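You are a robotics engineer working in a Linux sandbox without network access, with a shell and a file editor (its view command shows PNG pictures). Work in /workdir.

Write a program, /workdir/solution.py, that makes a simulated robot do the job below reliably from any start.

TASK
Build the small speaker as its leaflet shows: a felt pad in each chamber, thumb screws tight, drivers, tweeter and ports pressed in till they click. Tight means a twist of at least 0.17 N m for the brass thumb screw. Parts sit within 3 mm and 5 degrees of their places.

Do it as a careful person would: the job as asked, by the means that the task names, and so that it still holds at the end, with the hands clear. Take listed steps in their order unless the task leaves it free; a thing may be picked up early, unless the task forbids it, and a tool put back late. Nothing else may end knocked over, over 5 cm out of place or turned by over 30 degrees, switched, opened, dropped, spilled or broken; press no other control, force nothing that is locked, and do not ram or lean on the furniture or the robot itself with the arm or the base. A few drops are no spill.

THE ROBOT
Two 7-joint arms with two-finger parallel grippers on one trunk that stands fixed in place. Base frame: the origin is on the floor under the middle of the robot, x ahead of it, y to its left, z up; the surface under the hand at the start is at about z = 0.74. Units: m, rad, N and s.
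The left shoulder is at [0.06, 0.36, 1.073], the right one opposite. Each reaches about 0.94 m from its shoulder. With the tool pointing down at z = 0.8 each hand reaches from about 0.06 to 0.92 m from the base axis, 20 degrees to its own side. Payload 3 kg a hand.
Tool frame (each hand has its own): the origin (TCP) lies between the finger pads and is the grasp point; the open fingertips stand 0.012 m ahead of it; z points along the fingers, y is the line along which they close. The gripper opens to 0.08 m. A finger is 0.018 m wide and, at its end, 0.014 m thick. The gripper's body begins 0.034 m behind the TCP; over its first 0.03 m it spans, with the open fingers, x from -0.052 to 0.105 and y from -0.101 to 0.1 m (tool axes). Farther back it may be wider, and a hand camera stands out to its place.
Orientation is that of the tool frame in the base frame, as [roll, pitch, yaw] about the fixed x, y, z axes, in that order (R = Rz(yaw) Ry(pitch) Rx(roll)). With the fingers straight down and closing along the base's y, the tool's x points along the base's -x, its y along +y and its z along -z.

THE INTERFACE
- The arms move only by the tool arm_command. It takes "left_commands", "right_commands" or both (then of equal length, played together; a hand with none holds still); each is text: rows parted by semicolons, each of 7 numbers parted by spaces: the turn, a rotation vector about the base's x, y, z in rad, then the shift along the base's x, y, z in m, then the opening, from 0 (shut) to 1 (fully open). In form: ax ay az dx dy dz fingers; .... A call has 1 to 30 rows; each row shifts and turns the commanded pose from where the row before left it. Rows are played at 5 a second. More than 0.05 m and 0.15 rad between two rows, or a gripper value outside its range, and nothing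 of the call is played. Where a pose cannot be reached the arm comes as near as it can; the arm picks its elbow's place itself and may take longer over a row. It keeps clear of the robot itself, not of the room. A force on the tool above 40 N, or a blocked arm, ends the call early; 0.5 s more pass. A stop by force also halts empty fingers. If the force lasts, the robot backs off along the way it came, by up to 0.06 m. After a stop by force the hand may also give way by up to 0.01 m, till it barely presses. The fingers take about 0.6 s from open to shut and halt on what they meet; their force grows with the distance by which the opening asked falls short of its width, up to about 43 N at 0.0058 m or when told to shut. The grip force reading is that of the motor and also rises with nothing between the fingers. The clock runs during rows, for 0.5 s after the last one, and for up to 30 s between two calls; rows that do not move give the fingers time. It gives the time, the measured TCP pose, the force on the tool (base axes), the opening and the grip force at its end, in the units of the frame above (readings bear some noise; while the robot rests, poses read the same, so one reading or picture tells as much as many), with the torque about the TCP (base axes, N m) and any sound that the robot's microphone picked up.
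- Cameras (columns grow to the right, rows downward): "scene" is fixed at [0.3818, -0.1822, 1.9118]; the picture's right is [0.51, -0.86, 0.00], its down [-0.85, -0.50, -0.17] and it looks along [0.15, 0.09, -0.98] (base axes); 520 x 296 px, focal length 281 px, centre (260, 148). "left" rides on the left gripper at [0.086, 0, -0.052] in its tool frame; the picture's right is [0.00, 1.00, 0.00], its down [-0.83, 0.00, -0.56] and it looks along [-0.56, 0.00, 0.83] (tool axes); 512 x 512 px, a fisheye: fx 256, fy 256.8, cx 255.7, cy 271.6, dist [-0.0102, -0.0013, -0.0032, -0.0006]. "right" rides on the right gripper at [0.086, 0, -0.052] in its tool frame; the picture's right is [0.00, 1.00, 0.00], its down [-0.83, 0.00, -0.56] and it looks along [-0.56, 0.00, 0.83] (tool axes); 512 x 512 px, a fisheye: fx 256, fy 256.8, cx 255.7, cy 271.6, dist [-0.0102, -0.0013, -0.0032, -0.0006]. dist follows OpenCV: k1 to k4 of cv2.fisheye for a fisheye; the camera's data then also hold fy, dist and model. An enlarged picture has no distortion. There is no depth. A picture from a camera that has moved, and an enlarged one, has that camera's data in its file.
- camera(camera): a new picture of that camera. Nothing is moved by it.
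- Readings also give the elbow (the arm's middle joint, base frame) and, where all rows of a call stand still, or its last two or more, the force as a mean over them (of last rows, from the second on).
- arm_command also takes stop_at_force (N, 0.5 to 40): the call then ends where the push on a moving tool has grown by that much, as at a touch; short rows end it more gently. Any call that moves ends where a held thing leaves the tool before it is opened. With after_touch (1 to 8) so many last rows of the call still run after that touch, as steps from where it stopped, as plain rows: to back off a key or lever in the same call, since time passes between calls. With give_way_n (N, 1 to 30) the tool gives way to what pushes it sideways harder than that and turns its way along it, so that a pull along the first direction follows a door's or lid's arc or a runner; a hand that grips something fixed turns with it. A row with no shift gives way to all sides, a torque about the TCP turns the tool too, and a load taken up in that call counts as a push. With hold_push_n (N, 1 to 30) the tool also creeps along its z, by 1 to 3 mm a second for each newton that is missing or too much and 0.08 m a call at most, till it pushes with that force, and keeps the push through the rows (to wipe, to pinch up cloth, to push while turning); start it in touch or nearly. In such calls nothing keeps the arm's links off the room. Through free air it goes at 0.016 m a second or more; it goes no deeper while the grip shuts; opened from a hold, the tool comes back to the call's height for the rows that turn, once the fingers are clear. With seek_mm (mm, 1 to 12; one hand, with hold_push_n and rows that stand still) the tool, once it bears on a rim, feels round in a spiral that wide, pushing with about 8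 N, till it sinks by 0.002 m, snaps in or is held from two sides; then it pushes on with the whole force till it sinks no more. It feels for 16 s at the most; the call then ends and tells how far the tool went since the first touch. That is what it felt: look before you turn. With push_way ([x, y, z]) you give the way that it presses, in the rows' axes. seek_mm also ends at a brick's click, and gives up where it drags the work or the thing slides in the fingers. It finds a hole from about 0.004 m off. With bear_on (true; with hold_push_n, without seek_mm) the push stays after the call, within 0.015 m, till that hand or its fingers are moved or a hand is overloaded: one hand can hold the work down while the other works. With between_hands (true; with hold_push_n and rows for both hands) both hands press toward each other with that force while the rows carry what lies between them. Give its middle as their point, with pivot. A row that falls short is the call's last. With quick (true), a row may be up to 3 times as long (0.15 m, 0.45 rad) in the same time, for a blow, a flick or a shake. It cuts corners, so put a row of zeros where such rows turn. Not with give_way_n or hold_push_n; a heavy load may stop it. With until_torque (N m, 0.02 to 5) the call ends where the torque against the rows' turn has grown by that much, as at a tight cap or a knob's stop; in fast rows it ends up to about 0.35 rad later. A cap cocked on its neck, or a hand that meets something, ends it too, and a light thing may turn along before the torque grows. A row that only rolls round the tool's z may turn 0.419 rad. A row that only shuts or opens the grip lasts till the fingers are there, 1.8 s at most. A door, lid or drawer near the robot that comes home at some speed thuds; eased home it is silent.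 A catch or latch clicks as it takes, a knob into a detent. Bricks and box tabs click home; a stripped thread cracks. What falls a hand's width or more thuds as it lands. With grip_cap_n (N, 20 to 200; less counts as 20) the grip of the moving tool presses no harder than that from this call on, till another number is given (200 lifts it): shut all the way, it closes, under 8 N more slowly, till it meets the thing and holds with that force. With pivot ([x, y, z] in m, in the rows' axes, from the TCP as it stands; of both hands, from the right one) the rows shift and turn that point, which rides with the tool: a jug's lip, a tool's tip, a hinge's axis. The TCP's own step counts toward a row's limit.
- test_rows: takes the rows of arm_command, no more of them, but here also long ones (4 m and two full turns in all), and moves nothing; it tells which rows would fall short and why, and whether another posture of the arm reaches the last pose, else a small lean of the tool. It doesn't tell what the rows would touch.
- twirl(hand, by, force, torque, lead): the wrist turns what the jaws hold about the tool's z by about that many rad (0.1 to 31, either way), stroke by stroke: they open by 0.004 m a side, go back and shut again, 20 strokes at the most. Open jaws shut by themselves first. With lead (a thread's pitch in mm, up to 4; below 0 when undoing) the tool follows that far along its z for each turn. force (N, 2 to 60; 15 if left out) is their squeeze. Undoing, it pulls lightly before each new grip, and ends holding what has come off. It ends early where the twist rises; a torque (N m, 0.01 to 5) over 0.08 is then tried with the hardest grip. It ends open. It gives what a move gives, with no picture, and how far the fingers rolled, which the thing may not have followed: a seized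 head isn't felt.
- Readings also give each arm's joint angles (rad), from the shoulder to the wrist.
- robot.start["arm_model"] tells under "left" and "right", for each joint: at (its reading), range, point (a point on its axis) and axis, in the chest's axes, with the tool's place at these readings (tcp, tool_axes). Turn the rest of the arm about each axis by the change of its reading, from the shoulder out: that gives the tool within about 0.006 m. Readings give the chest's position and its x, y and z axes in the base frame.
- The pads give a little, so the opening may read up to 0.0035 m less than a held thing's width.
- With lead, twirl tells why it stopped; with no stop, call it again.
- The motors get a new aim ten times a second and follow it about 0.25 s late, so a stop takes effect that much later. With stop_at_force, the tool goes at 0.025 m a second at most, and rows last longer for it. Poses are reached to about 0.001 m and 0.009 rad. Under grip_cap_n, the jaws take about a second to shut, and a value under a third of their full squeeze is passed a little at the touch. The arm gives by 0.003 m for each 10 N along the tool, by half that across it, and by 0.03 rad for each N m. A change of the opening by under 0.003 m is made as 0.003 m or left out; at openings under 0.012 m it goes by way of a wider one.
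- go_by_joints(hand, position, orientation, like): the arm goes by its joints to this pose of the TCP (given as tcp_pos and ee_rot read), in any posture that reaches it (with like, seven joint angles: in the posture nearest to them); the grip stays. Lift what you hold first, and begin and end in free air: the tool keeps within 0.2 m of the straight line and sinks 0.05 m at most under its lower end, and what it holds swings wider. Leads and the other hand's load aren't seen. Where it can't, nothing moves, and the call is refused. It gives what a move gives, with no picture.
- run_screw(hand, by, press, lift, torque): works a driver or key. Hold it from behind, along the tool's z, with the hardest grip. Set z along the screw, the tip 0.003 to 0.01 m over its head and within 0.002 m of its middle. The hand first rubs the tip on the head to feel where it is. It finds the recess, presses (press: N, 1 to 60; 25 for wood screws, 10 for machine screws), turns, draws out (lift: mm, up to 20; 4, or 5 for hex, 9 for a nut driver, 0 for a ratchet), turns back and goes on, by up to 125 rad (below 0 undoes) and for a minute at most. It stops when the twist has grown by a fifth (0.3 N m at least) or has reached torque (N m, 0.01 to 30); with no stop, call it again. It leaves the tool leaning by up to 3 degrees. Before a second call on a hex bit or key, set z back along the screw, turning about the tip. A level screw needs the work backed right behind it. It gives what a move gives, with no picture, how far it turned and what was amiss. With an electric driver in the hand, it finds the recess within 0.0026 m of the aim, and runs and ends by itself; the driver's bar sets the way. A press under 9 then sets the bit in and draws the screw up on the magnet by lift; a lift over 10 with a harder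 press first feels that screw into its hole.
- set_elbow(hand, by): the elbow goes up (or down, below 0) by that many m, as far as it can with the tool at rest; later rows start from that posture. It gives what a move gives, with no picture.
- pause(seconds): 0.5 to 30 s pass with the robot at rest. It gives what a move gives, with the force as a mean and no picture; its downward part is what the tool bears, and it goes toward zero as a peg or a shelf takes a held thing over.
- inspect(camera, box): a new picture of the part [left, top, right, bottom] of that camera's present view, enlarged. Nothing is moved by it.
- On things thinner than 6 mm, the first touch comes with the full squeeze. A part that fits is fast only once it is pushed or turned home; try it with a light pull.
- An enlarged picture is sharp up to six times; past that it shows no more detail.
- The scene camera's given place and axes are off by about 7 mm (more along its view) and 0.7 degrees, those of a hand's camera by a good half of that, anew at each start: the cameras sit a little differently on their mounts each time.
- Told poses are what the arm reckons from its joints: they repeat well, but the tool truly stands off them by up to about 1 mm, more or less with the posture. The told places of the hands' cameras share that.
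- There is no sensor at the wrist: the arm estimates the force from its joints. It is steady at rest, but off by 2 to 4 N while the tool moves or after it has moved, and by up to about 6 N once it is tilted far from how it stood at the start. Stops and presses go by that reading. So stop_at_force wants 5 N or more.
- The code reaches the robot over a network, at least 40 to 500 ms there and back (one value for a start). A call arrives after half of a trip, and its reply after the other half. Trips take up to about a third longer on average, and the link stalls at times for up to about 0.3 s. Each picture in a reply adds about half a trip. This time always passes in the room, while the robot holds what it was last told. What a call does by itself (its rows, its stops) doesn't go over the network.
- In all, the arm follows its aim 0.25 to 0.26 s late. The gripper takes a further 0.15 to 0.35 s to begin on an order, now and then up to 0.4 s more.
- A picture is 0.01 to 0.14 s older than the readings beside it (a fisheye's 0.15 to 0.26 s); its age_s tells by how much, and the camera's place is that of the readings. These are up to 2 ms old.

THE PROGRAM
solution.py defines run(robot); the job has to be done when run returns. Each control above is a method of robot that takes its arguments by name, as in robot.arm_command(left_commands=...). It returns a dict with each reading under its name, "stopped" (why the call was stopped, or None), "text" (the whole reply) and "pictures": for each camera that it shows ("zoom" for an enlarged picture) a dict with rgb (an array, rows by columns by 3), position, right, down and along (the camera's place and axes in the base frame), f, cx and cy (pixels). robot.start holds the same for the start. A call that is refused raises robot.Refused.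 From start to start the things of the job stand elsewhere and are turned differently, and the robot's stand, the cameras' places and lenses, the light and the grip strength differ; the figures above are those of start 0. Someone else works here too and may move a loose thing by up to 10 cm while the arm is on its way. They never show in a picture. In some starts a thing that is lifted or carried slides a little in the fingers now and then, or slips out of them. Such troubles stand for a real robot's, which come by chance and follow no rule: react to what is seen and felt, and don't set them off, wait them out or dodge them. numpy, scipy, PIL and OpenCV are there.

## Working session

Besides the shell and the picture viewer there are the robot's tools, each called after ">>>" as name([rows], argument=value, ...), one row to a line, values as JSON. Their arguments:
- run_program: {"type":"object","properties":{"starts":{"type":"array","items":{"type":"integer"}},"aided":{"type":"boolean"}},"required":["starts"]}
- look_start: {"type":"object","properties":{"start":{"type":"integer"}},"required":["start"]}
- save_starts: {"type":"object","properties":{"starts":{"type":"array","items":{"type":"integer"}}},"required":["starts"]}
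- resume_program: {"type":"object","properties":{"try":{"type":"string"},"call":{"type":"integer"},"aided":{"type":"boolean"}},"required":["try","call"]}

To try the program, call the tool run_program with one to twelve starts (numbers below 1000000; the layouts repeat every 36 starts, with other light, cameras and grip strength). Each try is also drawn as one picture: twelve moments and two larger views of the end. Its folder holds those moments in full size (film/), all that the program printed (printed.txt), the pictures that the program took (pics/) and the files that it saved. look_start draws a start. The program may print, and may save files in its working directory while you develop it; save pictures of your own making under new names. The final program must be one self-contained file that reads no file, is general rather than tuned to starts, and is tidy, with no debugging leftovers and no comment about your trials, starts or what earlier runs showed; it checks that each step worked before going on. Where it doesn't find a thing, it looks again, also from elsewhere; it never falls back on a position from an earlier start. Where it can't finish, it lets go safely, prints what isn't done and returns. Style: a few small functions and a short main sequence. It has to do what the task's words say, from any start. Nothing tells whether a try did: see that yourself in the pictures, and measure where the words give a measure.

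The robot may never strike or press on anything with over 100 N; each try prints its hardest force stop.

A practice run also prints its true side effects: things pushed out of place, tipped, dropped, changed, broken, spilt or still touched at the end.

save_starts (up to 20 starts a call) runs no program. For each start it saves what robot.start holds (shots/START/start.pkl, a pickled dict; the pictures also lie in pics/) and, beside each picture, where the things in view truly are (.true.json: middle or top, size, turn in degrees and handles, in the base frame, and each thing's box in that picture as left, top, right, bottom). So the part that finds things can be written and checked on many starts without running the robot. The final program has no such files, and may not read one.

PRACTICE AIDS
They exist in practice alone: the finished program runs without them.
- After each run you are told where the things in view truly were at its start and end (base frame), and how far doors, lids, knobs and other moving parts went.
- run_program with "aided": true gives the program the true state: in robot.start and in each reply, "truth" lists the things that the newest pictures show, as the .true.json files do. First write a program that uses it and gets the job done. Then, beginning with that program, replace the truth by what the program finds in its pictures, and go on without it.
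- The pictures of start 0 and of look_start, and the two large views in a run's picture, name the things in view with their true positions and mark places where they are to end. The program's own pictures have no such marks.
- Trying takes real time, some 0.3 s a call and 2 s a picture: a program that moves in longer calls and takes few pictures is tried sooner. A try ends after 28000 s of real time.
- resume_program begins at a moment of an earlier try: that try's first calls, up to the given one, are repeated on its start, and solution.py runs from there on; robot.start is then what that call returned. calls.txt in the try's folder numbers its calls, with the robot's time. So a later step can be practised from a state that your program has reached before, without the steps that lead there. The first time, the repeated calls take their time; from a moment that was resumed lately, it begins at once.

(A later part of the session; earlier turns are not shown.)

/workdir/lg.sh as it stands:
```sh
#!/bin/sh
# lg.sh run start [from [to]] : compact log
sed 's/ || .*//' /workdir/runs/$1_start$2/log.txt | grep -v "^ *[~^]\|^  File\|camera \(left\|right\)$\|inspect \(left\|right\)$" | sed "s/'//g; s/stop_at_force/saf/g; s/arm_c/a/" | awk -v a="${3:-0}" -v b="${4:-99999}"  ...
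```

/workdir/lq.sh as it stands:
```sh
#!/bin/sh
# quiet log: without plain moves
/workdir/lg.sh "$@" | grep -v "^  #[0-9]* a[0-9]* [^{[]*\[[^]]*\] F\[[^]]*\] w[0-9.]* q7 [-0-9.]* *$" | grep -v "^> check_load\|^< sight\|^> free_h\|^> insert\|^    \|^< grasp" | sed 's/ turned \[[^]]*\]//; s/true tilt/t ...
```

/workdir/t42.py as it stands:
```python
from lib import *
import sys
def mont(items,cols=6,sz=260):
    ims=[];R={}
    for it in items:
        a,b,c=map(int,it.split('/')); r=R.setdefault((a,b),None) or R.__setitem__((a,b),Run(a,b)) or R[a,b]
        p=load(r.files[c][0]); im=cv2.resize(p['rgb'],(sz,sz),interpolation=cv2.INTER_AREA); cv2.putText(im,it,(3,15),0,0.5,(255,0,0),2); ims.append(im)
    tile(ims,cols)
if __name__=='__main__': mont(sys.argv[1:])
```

```bash
cd /workdir && W=200 ./lq.sh 022 2 500 720 | grep -v "^  #[0-9]* go_by\|change_post" | cut -c1-200 | head -120
```

```text
  #500 a10 t1836.5 R p[0.4356,0.0556,0.862] F[-2.9,-4.9,13.0] w0.0281 q7 0.918 {hold_push_n: 12} 
  #501 a10 t1839.1 R p[0.4351,0.0555,0.8612] F[-4.9,-7.6,20.3] w0.0285 q7 0.92 {hold_push_n: 22} [heard: snap]
< finished 0s True
> fetch ===== port (2 to go) after call 501
< search 9s port 0.75 [ 0.507 -0.222  0.758] t83 | 0.68 [ 0.827 -0.22   0.758] t83 | 0.62 [0.653 0.312 0.758] t83 | 0.60 [0.616 0.561 0.791] t0 | 0.60 [0.751 0.321 0.758] t83 | 0.40 [0.704 0.047 0.777
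< search 1s port 0.92 [ 0.505 -0.223  0.758] t83
< locate 10s [ 0.505  -0.223   0.7578] yaw 130.6 tilt 83 [err [ 0.2 -0.3 -0.3] tt 83 yaw -167.0]
< plan 1s right final False w 0.024 lean 9 cam -87 meet [ 0.48  -0.22   0.876] giver lean 45 cam -90 taker lean 45 cam 90
  fit pick port merit 0.77 moved [-0.7 -5.1  0. ] [err [ 1.7 -5.2 -0.3] tt 83 yaw -167.0]
  #512 a10 t1871.2 R p[0.5103,-0.2598,0.7586] F[0.8,0.6,-0.3] w0.0441 q7 -1.669 {saf: 8} 
> hand_over 
< slide 2s merit 0.98 moved [-4.7 -1.3 -1.3] turned 3
< check_load 2s True held [-0.0366  0.      0.0035] z [-0.998  0.001  0.055] [err [-0.2 -1.9 -0.2] tt 45 yaw -163.0]
  #519 a8 t1889.2 L p[0.4813,-0.2152,0.8811] F[1.4,-0.6,-1.4] w0.0538 q7 -2.016 {saf: 8} 
  fit sight baffle merit 0.53 moved [ 2.4 -1.  -0.1] [err [ 1.9 -1.  -0.1] tt 0 yaw -20.0]
  fit sight baffle merit 0.54 moved [0.4 0.6 0. ] [err [ 1.9 -0.8  0. ] tt 0 yaw -20.0]
  fit sight baffle merit 0.55 moved [0.5 0.3 0.1] [err [ 2.  -1.   0.1] tt 0 yaw -20.0]
< slide 1s merit 1.00 moved [-4.9  0.4  0. ] turned 3
< check_load 1s True held [-0.0054 -0.      0.0018] z [-0.049  0.004 -0.999] [err [ 4.7 -1.9 -1.4] tt 3 yaw -87.0]
  #538 a11 t1929.0 L p[0.5523,0.0133,0.8912] F[-0.5,0.2,-0.6] w0.033 q7 0.052 {saf: 8} [stopped in row 5 (left hand): TOUCH]
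  #539 a2 t1946.5 L p[0.5534,0.0094,0.8851] F[-1.7,0.6,1.5] w0.0322 q7 0.058 {hold_push_n: 8,seek_mm: 4,push_way: [0,0,-1]} [the left tool went since the first touch: [0.0014,-0.0031,-0.0059],stopped 
  #540 a7 t1947.7 L p[0.5534,0.0094,0.8851] F[-1.4,0.3,0.1] w0.0322 q7 0.058 {saf: 8} [stopped in row 3 (left hand): TOUCH]
  fit sight baffle merit 0.55 moved [-0.3  0.   0.1] [err [ 1.7 -1.   0.1] tt 0 yaw -20.0]
< slide 1s merit 1.00 moved [-1.  0. -3.] turned 0
< check_load 2s True held [-0.0064 -0.     -0.0012] z [-0.049  0.004 -0.999] [err [ 4.8 -1.7 -1.7] tt 0 yaw -94.0]
  #545 a10 t1954.9 L p[0.5513,0.0125,0.8876] F[-1.1,0.2,-0.5] w0.0322 q7 0.072 {saf: 8} [stopped in row 5 (left hand): TOUCH]
  #546 a2 t1972.1 L p[0.5584,0.0087,0.8847] F[-4.9,10.2,9.4] w0.0324 q7 0.093 {hold_push_n: 8,seek_mm: 4,push_way: [0,0,-1]} [the left tool went since the first touch: [0.0069,-0.0034,-0.0028]]
  #547 a7 t1973.3 L p[0.5585,0.0089,0.8848] F[-1.2,1.4,1.9] w0.0322 q7 0.093 {saf: 8} [stopped in row 3 (left hand): TOUCH]
!! insert: the port does not go into its seat
> lay_down 
  #550 a9 t1985.0 L p[0.4203,-0.1599,0.7827] F[1.7,-0.4,2.0] w0.0324 q7 -0.843 {saf: 6} 
> fetch ===== port (2 to go) after call 552
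< search 1s port 0.78 [ 0.422 -0.194  0.758] t83
< locate 5s [ 0.4216 -0.1939  0.7578] yaw -110.9 tilt 83 [err [ 0.6  0.2 -0.3] tt 83 yaw -56.0]
< plan 1s right final False w 0.024 lean 8 cam 9 meet [ 0.48  -0.22   0.876] giver lean 45 cam -90 taker lean 45 cam 111
  fit pick port merit 0.84 moved [-0.2 -0.3  0. ] [err [ 0.6 -1.3 -0.3] tt 83 yaw -56.0]
  #569 a10 t2031.2 R p[0.4544,-0.1894,0.7578] F[0.9,0.4,0.5] w0.0437 q7 -2.532 {saf: 8} 
> hand_over 
< slide 2s merit 0.95 moved [-5.  -1.2  1. ] turned 0
< check_load 2s True held [-0.0381  0.      0.005 ] z [-1.    -0.     0.002] [err [-0.3  3.8  2.4] tt 46 yaw -106.0]
  #584 a8 t2064.4 L p[0.4808,-0.2124,0.8801] F[1.9,0.3,-1.2] w0.0543 q7 -1.543 {saf: 8} 
!! grasp: the grip on the port failed
> lay_down 
  #591 a9 t2082.2 R p[0.4802,-0.1792,0.7588] F[2.0,0.2,1.5] w0.0225 q7 -1.74 {saf: 6} [stopped in row 9 (right hand): TOUCH]
> fetch ===== port (2 to go) after call 593
< search 3s port 0.81 [ 0.481 -0.162  0.758] t83 | 0.21 [0.449 0.056 0.858] t83 | 0.19 [0.556 0.016 0.845] t19 | 0.07 [0.465 0.06  0.858] t83 | 0.07 [0.535 0.046 0.84 ] t83 | 0.05 [0.463 0.072 0.84 ] 
< locate 5s [ 0.4812 -0.1616  0.7578] yaw 49.8 tilt 83 [err [0.5 0.1 0.7] tt 83 yaw -155.0]
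< plan 1s right final False w 0.024 lean 9 cam -92 meet [ 0.48  -0.22   0.876] giver lean 45 cam -90 taker lean 45 cam 90
  fit pick port merit 0.72 moved [ -1.9 -12.    0. ] [err [ -1.3 -11.9   0.7] tt 83 yaw -155.0]
!! fetch: the port is no longer there
> fetch ===== port (2 to go) after call 602
< search 1s port 0.78 [ 0.481 -0.162  0.758] t83
< locate 3s [ 0.4812 -0.1616  0.7578] yaw 129.5 tilt 83 [err [0.9 0.1 0.7] tt 83 yaw -155.0]
< plan 1s right final False w 0.024 lean 9 cam -91 meet [ 0.48  -0.22   0.876] giver lean 45 cam -90 taker lean 45 cam 90
  fit pick port merit 0.78 moved [-0.5 -5.3  0. ] [err [ 1.7 -5.1  0.7] tt 83 yaw -155.0]
  #612 a10 t2133.3 R p[0.4839,-0.2005,0.7585] F[1.8,-0.7,0.7] w0.0436 q7 -1.407 {saf: 8} 
> hand_over 
< slide 3s merit 0.94 moved [-5.7 -1.5 -0.3] turned 3
< check_load 3s True held [-0.0391  0.      0.0046] z [-0.999  0.003  0.052] [err [-0.  -2.2  0.6] tt 45 yaw -115.0]
  #619 a8 t2151.8 L p[0.4821,-0.2142,0.8832] F[0.8,0.1,-0.5] w0.0538 q7 -1.99 {saf: 8} 
  fit sight baffle merit 0.55 moved [ 0.3 -0.1 -0.1] [err [ 2.  -1.  -0.1] tt 0 yaw -20.0]
< slide 1s merit 0.97 moved [-2.6  0.2 -0. ] turned 6
< check_load 1s True held [-0.0025  0.      0.0035] z [-0.11   0.004 -0.994] [err [ 3.7 -1.4 -0.7] tt 6 yaw -36.0]
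  #630 a11 t2173.6 L p[0.5535,0.0115,0.8932] F[-0.5,0.9,0.9] w0.0322 q7 0.115 {saf: 8} [stopped in row 5 (left hand): TOUCH]
  #631 a2 t2182.7 L p[0.5546,0.0092,0.8899] F[-0.1,0.9,2.1] w0.0322 q7 0.14 {hold_push_n: 8,seek_mm: 4,push_way: [0,0,-1]} [the left tool went since the first touch: [0.0007,-0.0025,-0.0032],stopped i
  #632 a8 t2183.9 L p[0.5547,0.0091,0.8899] F[0.2,0.5,1.7] w0.0322 q7 0.14 {saf: 8} [stopped in row 3 (left hand): TOUCH]
  fit sight baffle merit 0.50 moved [-0.2 -0.3 -0.3] [err [ 1.8 -0.4 -0.3] tt 0 yaw -20.0]
  fit sight baffle merit 0.55 moved [ 0.7  0.3 -0. ] [err [ 1.8 -0.3 -0. ] tt 0 yaw -20.0]
< slide 1s merit 0.98 moved [-1. -0.  0.] turned 0
< check_load 1s True held [-0.0035  0.      0.0035] z [-0.11   0.004 -0.994] [err [ 5.5 -2.5 -1.6] tt 3 yaw -36.0]
  #641 a11 t2199.3 L p[0.5531,0.0103,0.8925] F[0.9,0.2,1.1] w0.0322 q7 0.136 {saf: 8} [stopped in row 5 (left hand): TOUCH]
  #642 a2 t2210.1 L p[0.5548,0.0105,0.8679] F[0.9,-1.4,0.9] w0.0322 q7 0.093 {hold_push_n: 8,seek_mm: 4,push_way: [0,0,-1]} [the left tool went since the first touch: [0.0017,0.0003,-0.0248],stopped i
  #643 a2 t2211.2 L p[0.5548,0.0101,0.8684] F[-0.8,-0.6,0.2] w0.0357 q7 0.094  [stopped in row 1 (left hand): the force on the tool passed its limit at 40 N (the readings are from after the stop)]
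> finished [-0.1275  0.      0.008 ]
  fit sight baffle merit 0.62 moved [-0.3  0.9 -0.1] [err [ 1.5 -0.5 -0.1] tt 0 yaw -20.0]
  fit hover port merit 0.97 moved [ 1.7  0.2 -0. ] [err [ 4.  -0.8 -2.6] tt 0 yaw -34.0]
  #649 a11 t2219.3 L p[0.5583,0.0108,0.8636] F[-0.2,1.2,1.3] w0.0 q7 0.19 {saf: 6} [stopped in row 8 (left hand): TOUCH]
  #650 a10 t2221.9 L p[0.5584,0.0108,0.8634] F[-1.0,1.1,12.0] w0.0 q7 0.187 {hold_push_n: 12} 
  #651 a10 t2224.5 L p[0.5581,0.0107,0.8622] F[-5.7,4.0,23.1] w0.0 q7 0.187 {hold_push_n: 22} [heard: snap]
< finished 0s True
> fetch ===== port (1 to go) after call 651
< search 2s port 0.85 [ 0.828 -0.218  0.758] t83 | -0.07 [ 0.778 -0.239  0.784] t83 | -0.07 [ 0.773 -0.256  0.817] t0 | -0.38 [ 0.74  -0.225  0.78 ] t0
< locate 4s [ 0.8281 -0.2184  0.7578] yaw 90.1 tilt 83 [err [ 1.1 -0.4 -0.3] tt 83 yaw 4.0]
< plan 0s right final False w 0.024 lean 7 cam -81 meet [ 0.48  -0.22   0.876] giver lean 45 cam -90 taker lean 45 cam 90
  fit pick port merit 0.80 moved [ 0.3 -2.1  0. ] [err [ 2.6 -2.3 -0.3] tt 83 yaw 4.0]
  #668 a10 t2270.7 R p[0.8359,-0.2543,0.7563] F[0.7,0.0,-0.9] w0.0436 q7 -1.55 {saf: 8} 
> hand_over 
< slide 2s merit 0.96 moved [-3.7 -0.4  4.1] turned 12
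< check_load 2s True held [-0.0383 -0.      0.0067] z [-0.978  0.     0.207] [err [-0.8 -2.2  0.5] tt 56 yaw -29.0]
  #682 a8 t2300.7 L p[0.4804,-0.2122,0.8778] F[1.3,-0.8,-1.2] w0.054 q7 -2.381 {saf: 8} 
  fit sight baffle merit 0.75 moved [-0.4 -1.8 -1. ] [err [ 1.1 -2.2 -1. ] tt 0 yaw -20.0]
< slide 1s merit 0.67 moved [-5.   1.7  3. ] turned 0
< check_load 1s True held [-0.0049  0.001   0.0058] z [ 0.001 -0.003 -1.   ] [err [-2.6 -5.4 -4.4] tt 1 yaw -80.0]
  #693 a15 t2321.8 L p[0.3188,0.1009,0.8922] F[-0.2,-0.5,0.2] w0.0322 q7 -1.468 {saf: 8} [stopped in row 5 (left hand): TOUCH]
  #694 a2 t2326.5 L p[0.3212,0.1032,0.8919] F[-1.1,0.3,1.3] w0.0322 q7 -1.473 {hold_push_n: 8,seek_mm: 4,push_way: [0,0,-1]} [the left tool went since the first touch: [0.0025,0.0025,-0.0003],stopped 
  #695 a12 t2327.6 L p[0.3211,0.1032,0.8919] F[-1.0,1.0,-0.2] w0.0322 q7 -1.475 {saf: 8} [stopped in row 2 (left hand): TOUCH]
  fit sight baffle merit 0.67 moved [2.  0.2 3.8] [err [ 3.  -2.1  3.8] tt 0 yaw -20.0]
< slide 1s merit 0.65 moved [ 1. -0. -1.] turned 0
< check_load 1s True held [-0.0039  0.001   0.0048] z [ 0.001 -0.003 -1.   ] [err [-1.2 -4.8 -3.4] tt 0 yaw -80.0]
  #700 a15 t2334.5 L p[0.3198,0.0997,0.8919] F[-0.8,0.0,0.0] w0.0322 q7 -1.48 {saf: 8} [stopped in row 6 (left hand): the force on the tool passed its limit at 40 N (the readings are from after the st
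  #701 a2 t2336.6 L p[0.3211,0.1009,0.892] F[-2.2,1.0,4.2] w0.0322 q7 -1.482 {hold_push_n: 8,seek_mm: 4,push_way: [0,0,-1]} [the left tool went since the first touch: [0.0013,0.0011,0.0],stopped in ro
  #702 a11 t2337.7 L p[0.3216,0.1004,0.8922] F[-0.3,0.1,-0.1] w0.0322 q7 -1.482 {saf: 8} [stopped in row 2 (left hand): TOUCH]
  fit sight baffle merit 0.91 moved [-2.2 -0.1 -0.9] [err [ 0.9 -2.2 -0.9] tt 0 yaw -20.0]
< slide 1s merit 0.75 moved [-2.  0.  1.] turned 0
< check_load 1s True held [-0.0059  0.001   0.0058] z [ 0.001 -0.003 -1.   ] [err [-2.3 -5.6 -4.7] tt 0 yaw -80.0]
  #707 a15 t2344.6 L p[0.3186,0.1013,0.8921] F[-1.4,0.0,-0.2] w0.0322 q7 -1.482 {saf: 8} [stopped in row 5 (left hand): TOUCH]
  #708 a2 t2346.8 L p[0.3204,0.1012,0.8917] F[-1.2,0.7,0.0] w0.0322 q7 -1.475 {hold_push_n: 8,seek_mm: 4,push_way: [0,0,-1]} [the left tool went since the first touch: [0.0019,-0.0001,0.0],stopped in 
  #709 a12 t2347.9 L p[0.3205,0.101,0.8917] F[-0.9,0.2,0.0] w0.0322 q7 -1.473 {saf: 8} [stopped in row 3 (left hand): TOUCH]
  fit sight baffle merit 0.68 moved [2.2 0.4 3.9] [err [ 3.1 -1.7  3.9] tt 0 yaw -20.0]
< slide 1s merit 0.78 moved [-0. -0.  0.] turned 0
< check_load 1s True held [-0.0059  0.001   0.0058] z [ 0.001 -0.003 -1.   ] [err [-2.7 -6.5 -5.6] tt 0 yaw -80.0]
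  #714 a15 t2355.3 L p[0.3211,0.1025,0.8925] F[-0.7,0.4,1.0] w0.0322 q7 -1.478 {saf: 8} [stopped in row 7 (left hand): TOUCH]
  #715 a2 t2358.8 L p[0.3199,0.1047,0.8917] F[-1.3,1.1,1.5] w0.0322 q7 -1.482 {hold_push_n: 8,seek_mm: 4,push_way: [0,0,-1]} [the left tool went since the first touch: [-0.0012,0.0022,0.0],stopped in 
  #716 a11 t2360.0 L p[0.3198,0.1047,0.8917] F[-1.4,1.3,1.0] w0.0322 q7 -1.482 {saf: 8} [stopped in row 3 (left hand): TOUCH]
!! insert: the port does not go into its seat
> lay_down 
  #718 a9 t2368.2 L p[0.4808,-0.18,0.7884] F[2.6,-0.8,1.1] w0.0322 q7 -0.826 {saf: 6} 
> fetch ===== port (1 to go) after call 720
```

```bash
cd /workdir && W=200 ./lq.sh 022 9 205 465 | grep -v "^  #[0-9]* go_by\|change_post\|fit check_load\|fit sight\|twirl" | cut -c1-190 | awk '/^> finished/{skip=1} /^< finished/{skip=0} !skip' | head -90; grep -h "best_found leaflet" runs/022_start9/log.txt | cut -c1-80
```

```text
< search 1s thumb screw 0.78 [ 0.394 -0.099  0.751] t90
< locate 2s [ 0.3944 -0.099   0.751 ] yaw 180.0 tilt 90 [err [0.4 1.  0. ] tt 90 yaw 90.0]
< plan 0s right final False w 0.005 lean 0 cam -0 meet [ 0.42  -0.14   0.872] giver lean 45 cam -90 taker lean 45 cam 90
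  fit pick thumb screw merit 0.00 moved [-36.   40.2   0. ] [err [-87.6  33.    0. ] tt 90 yaw -80.0]
!! fetch: the thumb screw is no longer there
> fetch ===== thumb screw (4 to go) after call 215
< search 1s thumb screw 0.72 [ 0.446 -0.095  0.751] t90
< locate 2s [ 0.4459 -0.0951  0.751 ] yaw -179.9 tilt 90 [err [-0.3  0.4  0. ] tt 90 yaw -80.0]
< plan 0s right final False w 0.005 lean 15 cam 9 meet [ 0.42  -0.14   0.871] giver lean 43 cam -90 taker lean 43 cam 90
  fit pick thumb screw merit 0.89 moved [-1.8 -0.3  0. ] [err [-2.1  0.4  0. ] tt 90 yaw -80.0]
  #226 a10 t603.3 R p[0.4695,-0.0919,0.7543] F[0.8,1.6,2.2] w0.0246 q7 -1.466 {saf: 8} 
  #228 a2 t605.8 R p[0.469,-0.092,0.7848] F[0.1,2.1,2.9] w0.0 q7 -1.602  [stopped in row 2 (right hand): the held thing left the tool]
!! fetch: the thumb screw slipped out
> fetch ===== thumb screw (4 to go) after call 229
< search 1s thumb screw 0.62 [ 0.469 -0.092  0.74 ] t180 | -0.92 [0.475 0.11  0.851] t90
< locate 3s [ 0.4686 -0.0919  0.74  ] yaw 180.0 tilt 180 [err [-0.4  0.1  0. ] tt 180 yaw -156.0]
< plan 1s right final False w 0.005 lean 0 cam -165 meet [ 0.5  -0.08  0.95] giver lean 90 cam 180 taker lean 90 cam -180
  fit pick thumb screw merit 0.93 moved [1.1 0.8 0. ] [err [0.8 0.9 0. ] tt 180 yaw -156.0]
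  #240 a10 t632.2 R p[0.4694,-0.0893,0.7706] F[-0.1,1.1,1.7] w0.0249 q7 0.712 {saf: 8} 
> hand_over 
< check_load 0s True held [-0.004   0.      0.0335] z [0.002 0.004 1.   ] [err [ 1.4  2.1 -3.7] tt 94 yaw 174.0]
  #260 a8 t669.0 L p[0.5021,-0.0768,0.9471] F[-0.7,-0.5,0.3] w0.0423 q7 0.248 {saf: 8} 
< check_load 0s True held [0.0045 0.0004 0.0033] z [ 0.001  0.005 -1.   ] [err [-0.4 -0.2 -0.7] tt 4 yaw 132.0]
  #275 a8 t695.9 L p[0.6738,0.0386,0.8747] F[-0.8,-1.9,1.3] w0.0207 q7 0.105 {saf: 8} [stopped in row 5 (left hand): TOUCH]
  #276 a2 t701.9 L p[0.6761,0.0372,0.8626] F[-2.0,-0.5,-0.7] w0.0207 q7 0.103 {hold_push_n: 8,seek_mm: 4,push_way: [0,0,-1]} [the left tool went since the first touch: [0.0023,-0.0011,-0.012
< finished 0s True
> fetch ===== thumb screw (3 to go) after call 285
< search 2s thumb screw 0.86 [ 0.826 -0.137  0.754] t69 | 0.48 [ 0.869 -0.24   0.8  ] t74
< locate 3s [ 0.8255 -0.1365  0.7539] yaw -90.5 tilt 69 [err [ 0.6  0.5 -2.9] tt 90 yaw 77.0]
< plan 3s right final False w 0 lean 20 cam -90
  fit pick thumb screw merit 0.82 moved [-0.9  0.7  0. ] [err [-0.5  1.3 -2.9] tt 90 yaw 77.0]
  #297 a10 t902.1 R p[0.8239,-0.1301,0.7656] F[-0.4,3.3,-0.7] w0.0315 q7 -0.885 {saf: 8} 
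!! grasp: the grip on the thumb screw failed
> fetch ===== thumb screw (3 to go) after call 300
< search 1s thumb screw 0.76 [ 0.875 -0.131  0.754] t69 | 0.49 [ 0.869 -0.24   0.801] t72
< locate 2s [ 0.8752 -0.1312  0.7539] yaw -90.0 tilt 69 [err [ 0.5 -0.5 -2.9] tt 90 yaw -175.0]
!! plan: no hand gets to the thumb screw
> fetch ===== thumb screw (3 to go) after call 307
< search 1s thumb screw 0.80 [ 0.643 -0.3    0.751] t90 | 0.72 [ 0.63  -0.348  0.751] t90
< locate 3s [ 0.6434 -0.3003  0.751 ] yaw -90.3 tilt 90 [err [-0.4  1.1  0. ] tt 90 yaw 75.0]
< plan 0s right final False w 0.005 lean 15 cam 75 meet [ 0.64  -0.24   0.871] giver lean 43 cam -90 taker lean 43 cam 90
  fit pick thumb screw merit 0.92 moved [-0.4 -1.9  0. ] [err [-0.8 -0.7  0. ] tt 90 yaw 75.0]
  #317 a10 t947.2 R p[0.6505,-0.2772,0.7555] F[1.1,2.0,0.4] w0.0249 q7 1.513 {saf: 8} 
> hand_over 
  #320 a13 t952.3 R p[0.6475,-0.2721,0.818] F[1.1,1.8,1.4] w0.0 q7 0.833  [stopped in row 9 (right hand): the held thing left the tool]
!! hand_over: the thumb screw slipped out
> fetch ===== thumb screw (3 to go) after call 321
< search 1s thumb screw 0.87 [ 0.674 -0.286  0.74 ] t180 | 0.72 [ 0.63  -0.348  0.751] t90
< locate 2s [ 0.6739 -0.2858  0.74  ] yaw 180.0 tilt 180 [err [-0.1  0.2  0. ] tt 180 yaw -77.0]
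< plan 1s right final False w 0.005 lean 0 cam -180 meet [ 0.42 -0.1   0.95] giver lean 90 cam 180 taker lean 90 cam -180
  fit pick thumb screw merit 0.94 moved [1.1 0.  0. ] [err [1.  0.2 0. ] tt 180 yaw -77.0]
  #331 a10 t974.6 R p[0.675,-0.286,0.771] F[1.0,1.7,0.6] w0.0249 q7 0.321 {saf: 8} 
> hand_over 
< check_load 0s True held [-0.0007  0.0002  0.0311] z [ 0.002 -0.002  1.   ] [err [ 0.8  0.1 -2.1] tt 90 yaw -180.0]
  #341 a8 t996.7 L p[0.4191,-0.1011,0.9486] F[-0.4,0.0,-0.2] w0.0417 q7 -0.105 {saf: 8} 
< check_load 0s True held [ 0.0034 -0.0011  0.0002] z [ 0.017 -0.008 -1.   ] [err [-1.4 -0.8  0. ] tt 1 yaw 42.0]
  #356 a8 t1024.6 L p[0.6256,-0.0302,0.8599] F[0.5,0.4,-0.1] w0.0207 q7 -0.07 {saf: 8} [stopped in row 8 (left hand): TOUCH]
< finished 0s True
> fetch ===== thumb screw (2 to go) after call 365
< search 1s thumb screw 0.84 [ 0.631 -0.348  0.751] t90
< locate 2s [ 0.6305 -0.3484  0.751 ] yaw -140.1 tilt 90 [err [-0.5  0.8  0. ] tt 90 yaw 1.0]
< plan 0s right final False w 0.005 lean 0 cam 1 meet [ 0.42  -0.18   0.872] giver lean 45 cam -90 taker lean 45 cam 90
  fit pick thumb screw merit 0.93 moved [-1.9 -0.4  0. ] [err [-2.4  0.4  0. ] tt 90 yaw 1.0]
  #386 a10 t1233.3 R p[0.6546,-0.3487,0.7553] F[0.7,0.5,1.6] w0.0246 q7 -2.875 {saf: 8} 
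> hand_over 
< check_load 0s False held [-0.0259 -0.0003  0.0043] z [-1.    -0.003 -0.   ] [err [0.6 0.9 0.8] tt 45 yaw -91.0]
  #396 a8 t1254.9 L p[0.4197,-0.1795,0.8741] F[-0.4,-0.8,0.7] w0.0417 q7 -2.173 {saf: 8} 
< check_load 0s True held [0.0002 0.0017 0.003 ] z [ 0.005  0.002 -1.   ] [err [-1.3  0.7  0.5] tt 0 yaw 57.0]
  #408 a8 t1277.7 L p[0.4553,0.1909,0.8759] F[-1.2,0.7,1.5] w0.0207 q7 1.602 {saf: 8} [stopped in row 3 (left hand): TOUCH]
  #409 a2 t1280.5 L p[0.4561,0.1903,0.8635] F[0.1,-1.7,-0.2] w0.0207 q7 1.583 {hold_push_n: 8,seek_mm: 4,push_way: [0,0,-1]} [the left tool went since the first touch: [0.0001,-0.0001,-0.011
< finished 0s True
> fetch ===== thumb screw (1 to go) after call 417
< search 2s thumb screw 0.84 [ 0.875 -0.13   0.751] t90 | 0.69 [ 0.88  -0.123  0.75 ] t127 | 0.56 [ 0.864 -0.247  0.807] t72
< locate 4s [ 0.8798 -0.1228  0.7495] yaw -136.1 tilt 127 [err [ -6.8 -15.1   8.2] tt 90 yaw -175.0]
< plan 0s right final False w 0.005 lean 23 cam -138 meet [ 0.42  -0.1    0.915] giver lean 75 cam -90 taker lean 75 cam 90
  fit pick thumb screw merit 0.45 moved [-1.9 -2.6  0. ] [err [ -9.1 -17.4   8.2] tt 90 yaw -175.0]
  #431 a10 t1465.0 R p[0.8597,-0.1384,0.7729] F[-1.4,2.5,1.6] w0.0141 q7 -0.38 {saf: 8} 
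!! grasp: the grip on the thumb screw failed
> fetch ===== thumb screw (1 to go) after call 434
< search 2s thumb screw 0.76 [ 0.875 -0.132  0.754] t69 | 0.48 [ 0.869 -0.242  0.8  ] t69
< locate 3s [ 0.8694 -0.2423  0.8002] yaw -137.7 tilt 69 [err [   7.3 -124.6   43.6] tt 90 yaw -175.0]
< plan 0s right final True w 0.022 lean 39 cam -174
  fit pick thumb screw merit -0.33 moved [-13.8  -5.6   0. ] [err [  -6.9 -128.    43.6] tt 90 yaw -175.0]
!! fetch: the thumb screw is no longer there
> fetch ===== thumb screw (1 to go) after call 443
< search 2s thumb screw 0.83 [ 0.872 -0.125  0.754] t69 | 0.49 [ 0.864 -0.246  0.807] t73
< locate 3s [ 0.8642 -0.2462  0.8066] yaw -136.4 tilt 73 [err [   2.4 -129.9   50.7] tt 90 yaw -175.0]
< plan 0s right final True w 0.022 lean 43 cam -178
  fit pick thumb screw merit -1.00 moved [60.4  2.3  0. ] [err [  62.8 -127.6   50.7] tt 90 yaw -175.0]
!! fetch: the thumb screw is no longer there
> best_found leaflet [(0.8, '[0.8867 0.0417 0.742 ] yaw 89.4 tilt 0'), (0.4, '[0
> best_found leaflet [(0.73, '[0.8305 0.7703 0.7424] yaw 90.1 tilt 0'), (0.35, '
```

```bash
cd /workdir && W=300 ./lg.sh 022 9 293 300 | cut -c1-200; grep "#297 \|#298 " runs/022_start9/log.txt | sed 's/.*|| rot/rot/'; python3 t42.py 22/9/295 22/9/302 22/9/304 22/9/429 22/2/526 22/2/690
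```

```text
  #294 a22 t898.1 R p[0.8085,-0.1311,0.812] F[-0.9,2.5,1.5] w0.0315 q7 -0.84  
  fit pick thumb screw merit 0.82 moved [-0.9  0.7  0. ] turned [0.1 0.3 1. ] [err [-0.5  1.3 -2.9] true tilt 90 yaw 77.0]
  #296 a2 t899.5 R p[0.8159,-0.1304,0.7887] F[0.4,4.4,2.7] w0.0315 q7 -0.869  
  #297 a10 t902.1 R p[0.8239,-0.1301,0.7656] F[-0.4,3.3,-0.7] w0.0315 q7 -0.885 {saf: 8} 
  #298 a2 t903.5 R p[0.8239,-0.1304,0.7651] F[-1.0,0.7,-0.8] w0.0 q7 -0.885  
  #299 a2 t904.8 R p[0.8239,-0.1304,0.7652] F[-1.2,0.7,-0.7] w0.0321 q7 -0.885  
!! grasp: the grip on the thumb screw failed
> free_hands 
  #300 a3 t906.0 R p[0.8064,-0.1303,0.8119] F[-0.6,2.0,0.6] w0.0321 q7 -0.859  
> fetch ===== thumb screw (3 to go) after call 300
rot[-2.796, -0.002, -1.557] g0.0 M[-0.44, -0.14, -0.11]
rot[-2.796, -0.002, -1.557] g33.7 M[-0.13, -0.09, 0.0]Traceback (most recent call last):
  File "/workdir/t42.py", line 9, in <module>
    if __name__=='__main__': mont(sys.argv[1:])
                             ~~~~^^^^^^^^^^^^^^
  File "/workdir/t42.py", line 7, in mont
    p=load(r.files[c][0]); im=cv2.resize(p['rgb'],(sz,sz),interpolation=cv2.INTER_AREA); cv2.putText(im,it,(3,15),0,0.5,(255,0,0),2); ims.append(im)
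           ~~~~~~~^^^
KeyError: 526
```

```bash
cd /workdir && W=230 ./lg.sh 022 14 205 232 | grep -v "fit check" | cut -c1-230; grep "#22[0-4] " runs/022_start14/log.txt | sed 's/ F\[.*q7 [-0-9.]*//' | cut -c1-330
```

```text
  #206 a30 t585.2 R p[0.4589,-0.1981,0.8535] F[0.9,-1.3,-2.1] w0.0248 q7 -2.482  
  #207 a3 t586.3 R p[0.4588,-0.198,0.8053] F[0.2,-0.6,-1.4] w0.0248 q7 -2.257  
  fit pick thumb screw merit 0.94 moved [-1.5 -0.8  0. ] turned [0. 0. 0.] [err [-2.4 -1.6  0. ] true tilt 90 yaw 90.0]
  #209 a2 t587.8 R p[0.4572,-0.1991,0.7798] F[0.1,-0.2,0.0] w0.0248 q7 -2.168  
  #210 a10 t590.3 R p[0.4571,-0.1989,0.7551] F[0.5,-0.9,0.2] w0.0248 q7 -2.087 {saf: 8} 
  #211 a2 t591.7 R p[0.4571,-0.199,0.7552] F[0.5,-1.0,0.1] w0.0029 q7 -2.087  
< grasp 0s held [-0.0275  0.0006  0.0043] z [-1.     0.002  0.002]
  #212 a2 t592.7 R p[0.4577,-0.1989,0.7857] F[2.2,-0.5,-0.8] w0.0029 q7 -2.187  
> hand_over 
  #213 a24 t598.4 R p[0.4209,0.0571,0.8564] F[-0.9,-1.5,-2.3] w0.0029 q7 -1.288  
> check_load 
< check_load 0s False held [-0.0275  0.0006  0.0043] z [-1.     0.002  0.002] [err [-0.5  1.2  1.6] true tilt 45 yaw -62.0]
  #215 a25 t605.0 L p[0.4206,0.1222,0.9156] F[2.7,-1.5,-1.1] w0.0421 q7 -2.33  
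  #216 a3 t606.2 L p[0.4203,0.094,0.8867] F[1.3,-1.5,1.1] w0.0421 q7 -2.423  
  #217 a8 t608.4 L p[0.4206,0.08,0.8729] F[1.0,-1.2,1.1] w0.0421 q7 -2.461 {saf: 8} 
  #218 a1 t609.2 R p[0.421,0.0574,0.8565] F[-1.2,-1.1,-0.8] w0.0032 q7 -1.286  
  #219 a2 t611.0 L p[0.4206,0.0801,0.8729] F[1.7,-1.2,1.1] w0.0205 q7 -2.461  
< grasp 0s held [-0.0005 -0.      0.0004] z [ 0.003 -0.    -1.   ]
  #220 a2 t612.3 R p[0.4209,0.0573,0.8565] F[-1.1,-1.0,-0.5] w0.0252 q7 -1.286  
  #221 a3 t613.5 R p[0.4212,0.0012,0.8707] F[-0.1,-0.6,1.0] w0.0252 q7 -1.306  
  #222 a3 t615.5 R p[0.4186,-0.0112,0.8971] F[0.0,-1.4,-0.5] w0.0252 q7 -1.269  [the right forearm leant on something,up to 51 N,stopped in row 3 (right hand): the arm was blocked (forearm on something outside)]
!! hand_over: the right arm fell short
> free_hands 
  #223 a3 t616.5 R p[0.4175,-0.0196,0.9092] F[0.5,-1.0,-0.3] w0.0252 q7 -1.258  [the right forearm leant on something,up to 68 N,stopped in row 3 (right hand): the arm was blocked (forearm on something outside)]
> lay_down 
  #224 a2 t617.8 R p[0.4167,-0.019,0.913] F[1.0,-0.7,-0.4] w0.0252 q7 -1.248  [the right forearm leant on something,up to 18 N,stopped in row 2 (right hand): the arm was blocked]
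> change_posture right [-0.853  0.745  1.393  2.684  0.033 -0.033 -1.248]
!! change_posture: the right arm has no room to turn
  #225 a30 t624.5 L p[0.4202,0.0793,0.7854] F[1.1,-1.2,0.1] w0.0205 q7 -2.717 {saf: 6} [the right forearm leant on something,up to 9 N]
  #226 a17 t626.4 L p[0.421,0.0786,0.7721] F[2.1,-0.8,0.0] w0.0205 q7 -2.747 {saf: 6} [stopped in row 7 (left hand): TOUCH]
  #227 a2 t628.2 L p[0.4212,0.079,0.772] F[2.0,-0.8,-0.2] w0.0317 q7 -2.745  
  #228 a3 t629.4 L p[0.4212,0.1141,0.8075] F[1.7,-2.1,0.0] w0.0317 q7 -2.688  [the right forearm leant on something,up to 9 N]
> fetch ===== thumb screw (4 to go) after call 228
  #229 a2 t630.7 R p[0.4154,-0.0177,0.9167] F[2.0,-1.1,-1.0] w0.0252 q7 -1.243  [the right forearm leant on something,up to 15 N]
> change_posture right [-0.864  0.74   1.408  2.686  0.033 -0.026 -1.243]
!! change_posture: the right arm has no room to turn
> change_posture right [-0.864  0.74   1.408  2.686  0.033 -0.026 -1.243]
!! change_posture: the right arm has no room to turn
> free_hands 
  #230 a3 t633.0 L p[0.422,0.1491,0.8438] F[1.2,-1.6,-0.2] w0.0317 q7 -2.601  [the right forearm leant on something,up to 21 N]
  #231 a3 t633.8 R p[0.415,-0.0175,0.9173] F[1.8,-0.7,-1.0] w0.0252 q7 -1.241  [the right forearm leant on something,up to 31 N,stopped in row 2 (right hand): the arm was blocked (forearm on something outside)]
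> fetch ===== thumb screw (4 to go) after call 231
  #232 a30 t640.7 L p[0.434,0.349,1.191] F[1.4,0.1,-0.8] w0.0317 q7 -0.316  [the right forearm leant on something,up to 20 N]
  #220 arm_c2 t612.3 R p[0.4209,0.0573,0.8565]   || [-0.396, 0.85, 1.108, 2.491, 0.106, -0.183, -1.286] || rot[3.133, 0.789, -1.579] g0.1 M[0.33, -0.11, -0.11]
  #221 arm_c3 t613.5 R p[0.4212,0.0012,0.8707]   || [-0.641, 0.817, 1.208, 2.615, 0.047, -0.129, -1.306] || rot[3.133, 0.789, -1.579] g0.1 M[0.2, -0.01, -0.07]
  #222 arm_c3 t615.5 R p[0.4186,-0.0112,0.8971]  ['the right forearm leant on something,up to 51 N','stopped in row 3 (right hand): the arm was blocked (forearm on something outside)'] || [-0.766, 0.768, 1.316, 2.658, 0.038, -0.07, -1.269] || rot[3.133, 0.789, -1.579] g0.1 M[0.29, -0.03, -0.16]
  #223 arm_c3 t616.5 R p[0.4175,-0.0196,0.9092]  ['the right forearm leant on something,up to 68 N','stopped in row 3 (right hand): the arm was blocked (forearm on something outside)'] || [-0.845, 0.752, 1.377, 2.681, 0.031, -0.038, -1.258] || rot[3.135, 0.789, -1.578] g0.1 M[0.29, -0.02, 0.08]
  #224 arm_c2 t617.8 R p[0.4167,-0.019,0.913]  ['the right forearm leant on something,up to 18 N','stopped in row 2 (right hand): the arm was blocked'] || [-0.853, 0.745, 1.393, 2.684, 0.033, -0.033, -1.248] || rot[3.133, 0.789, -1.581] g0.1 M[0.35, -0.11, -0.04]
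```

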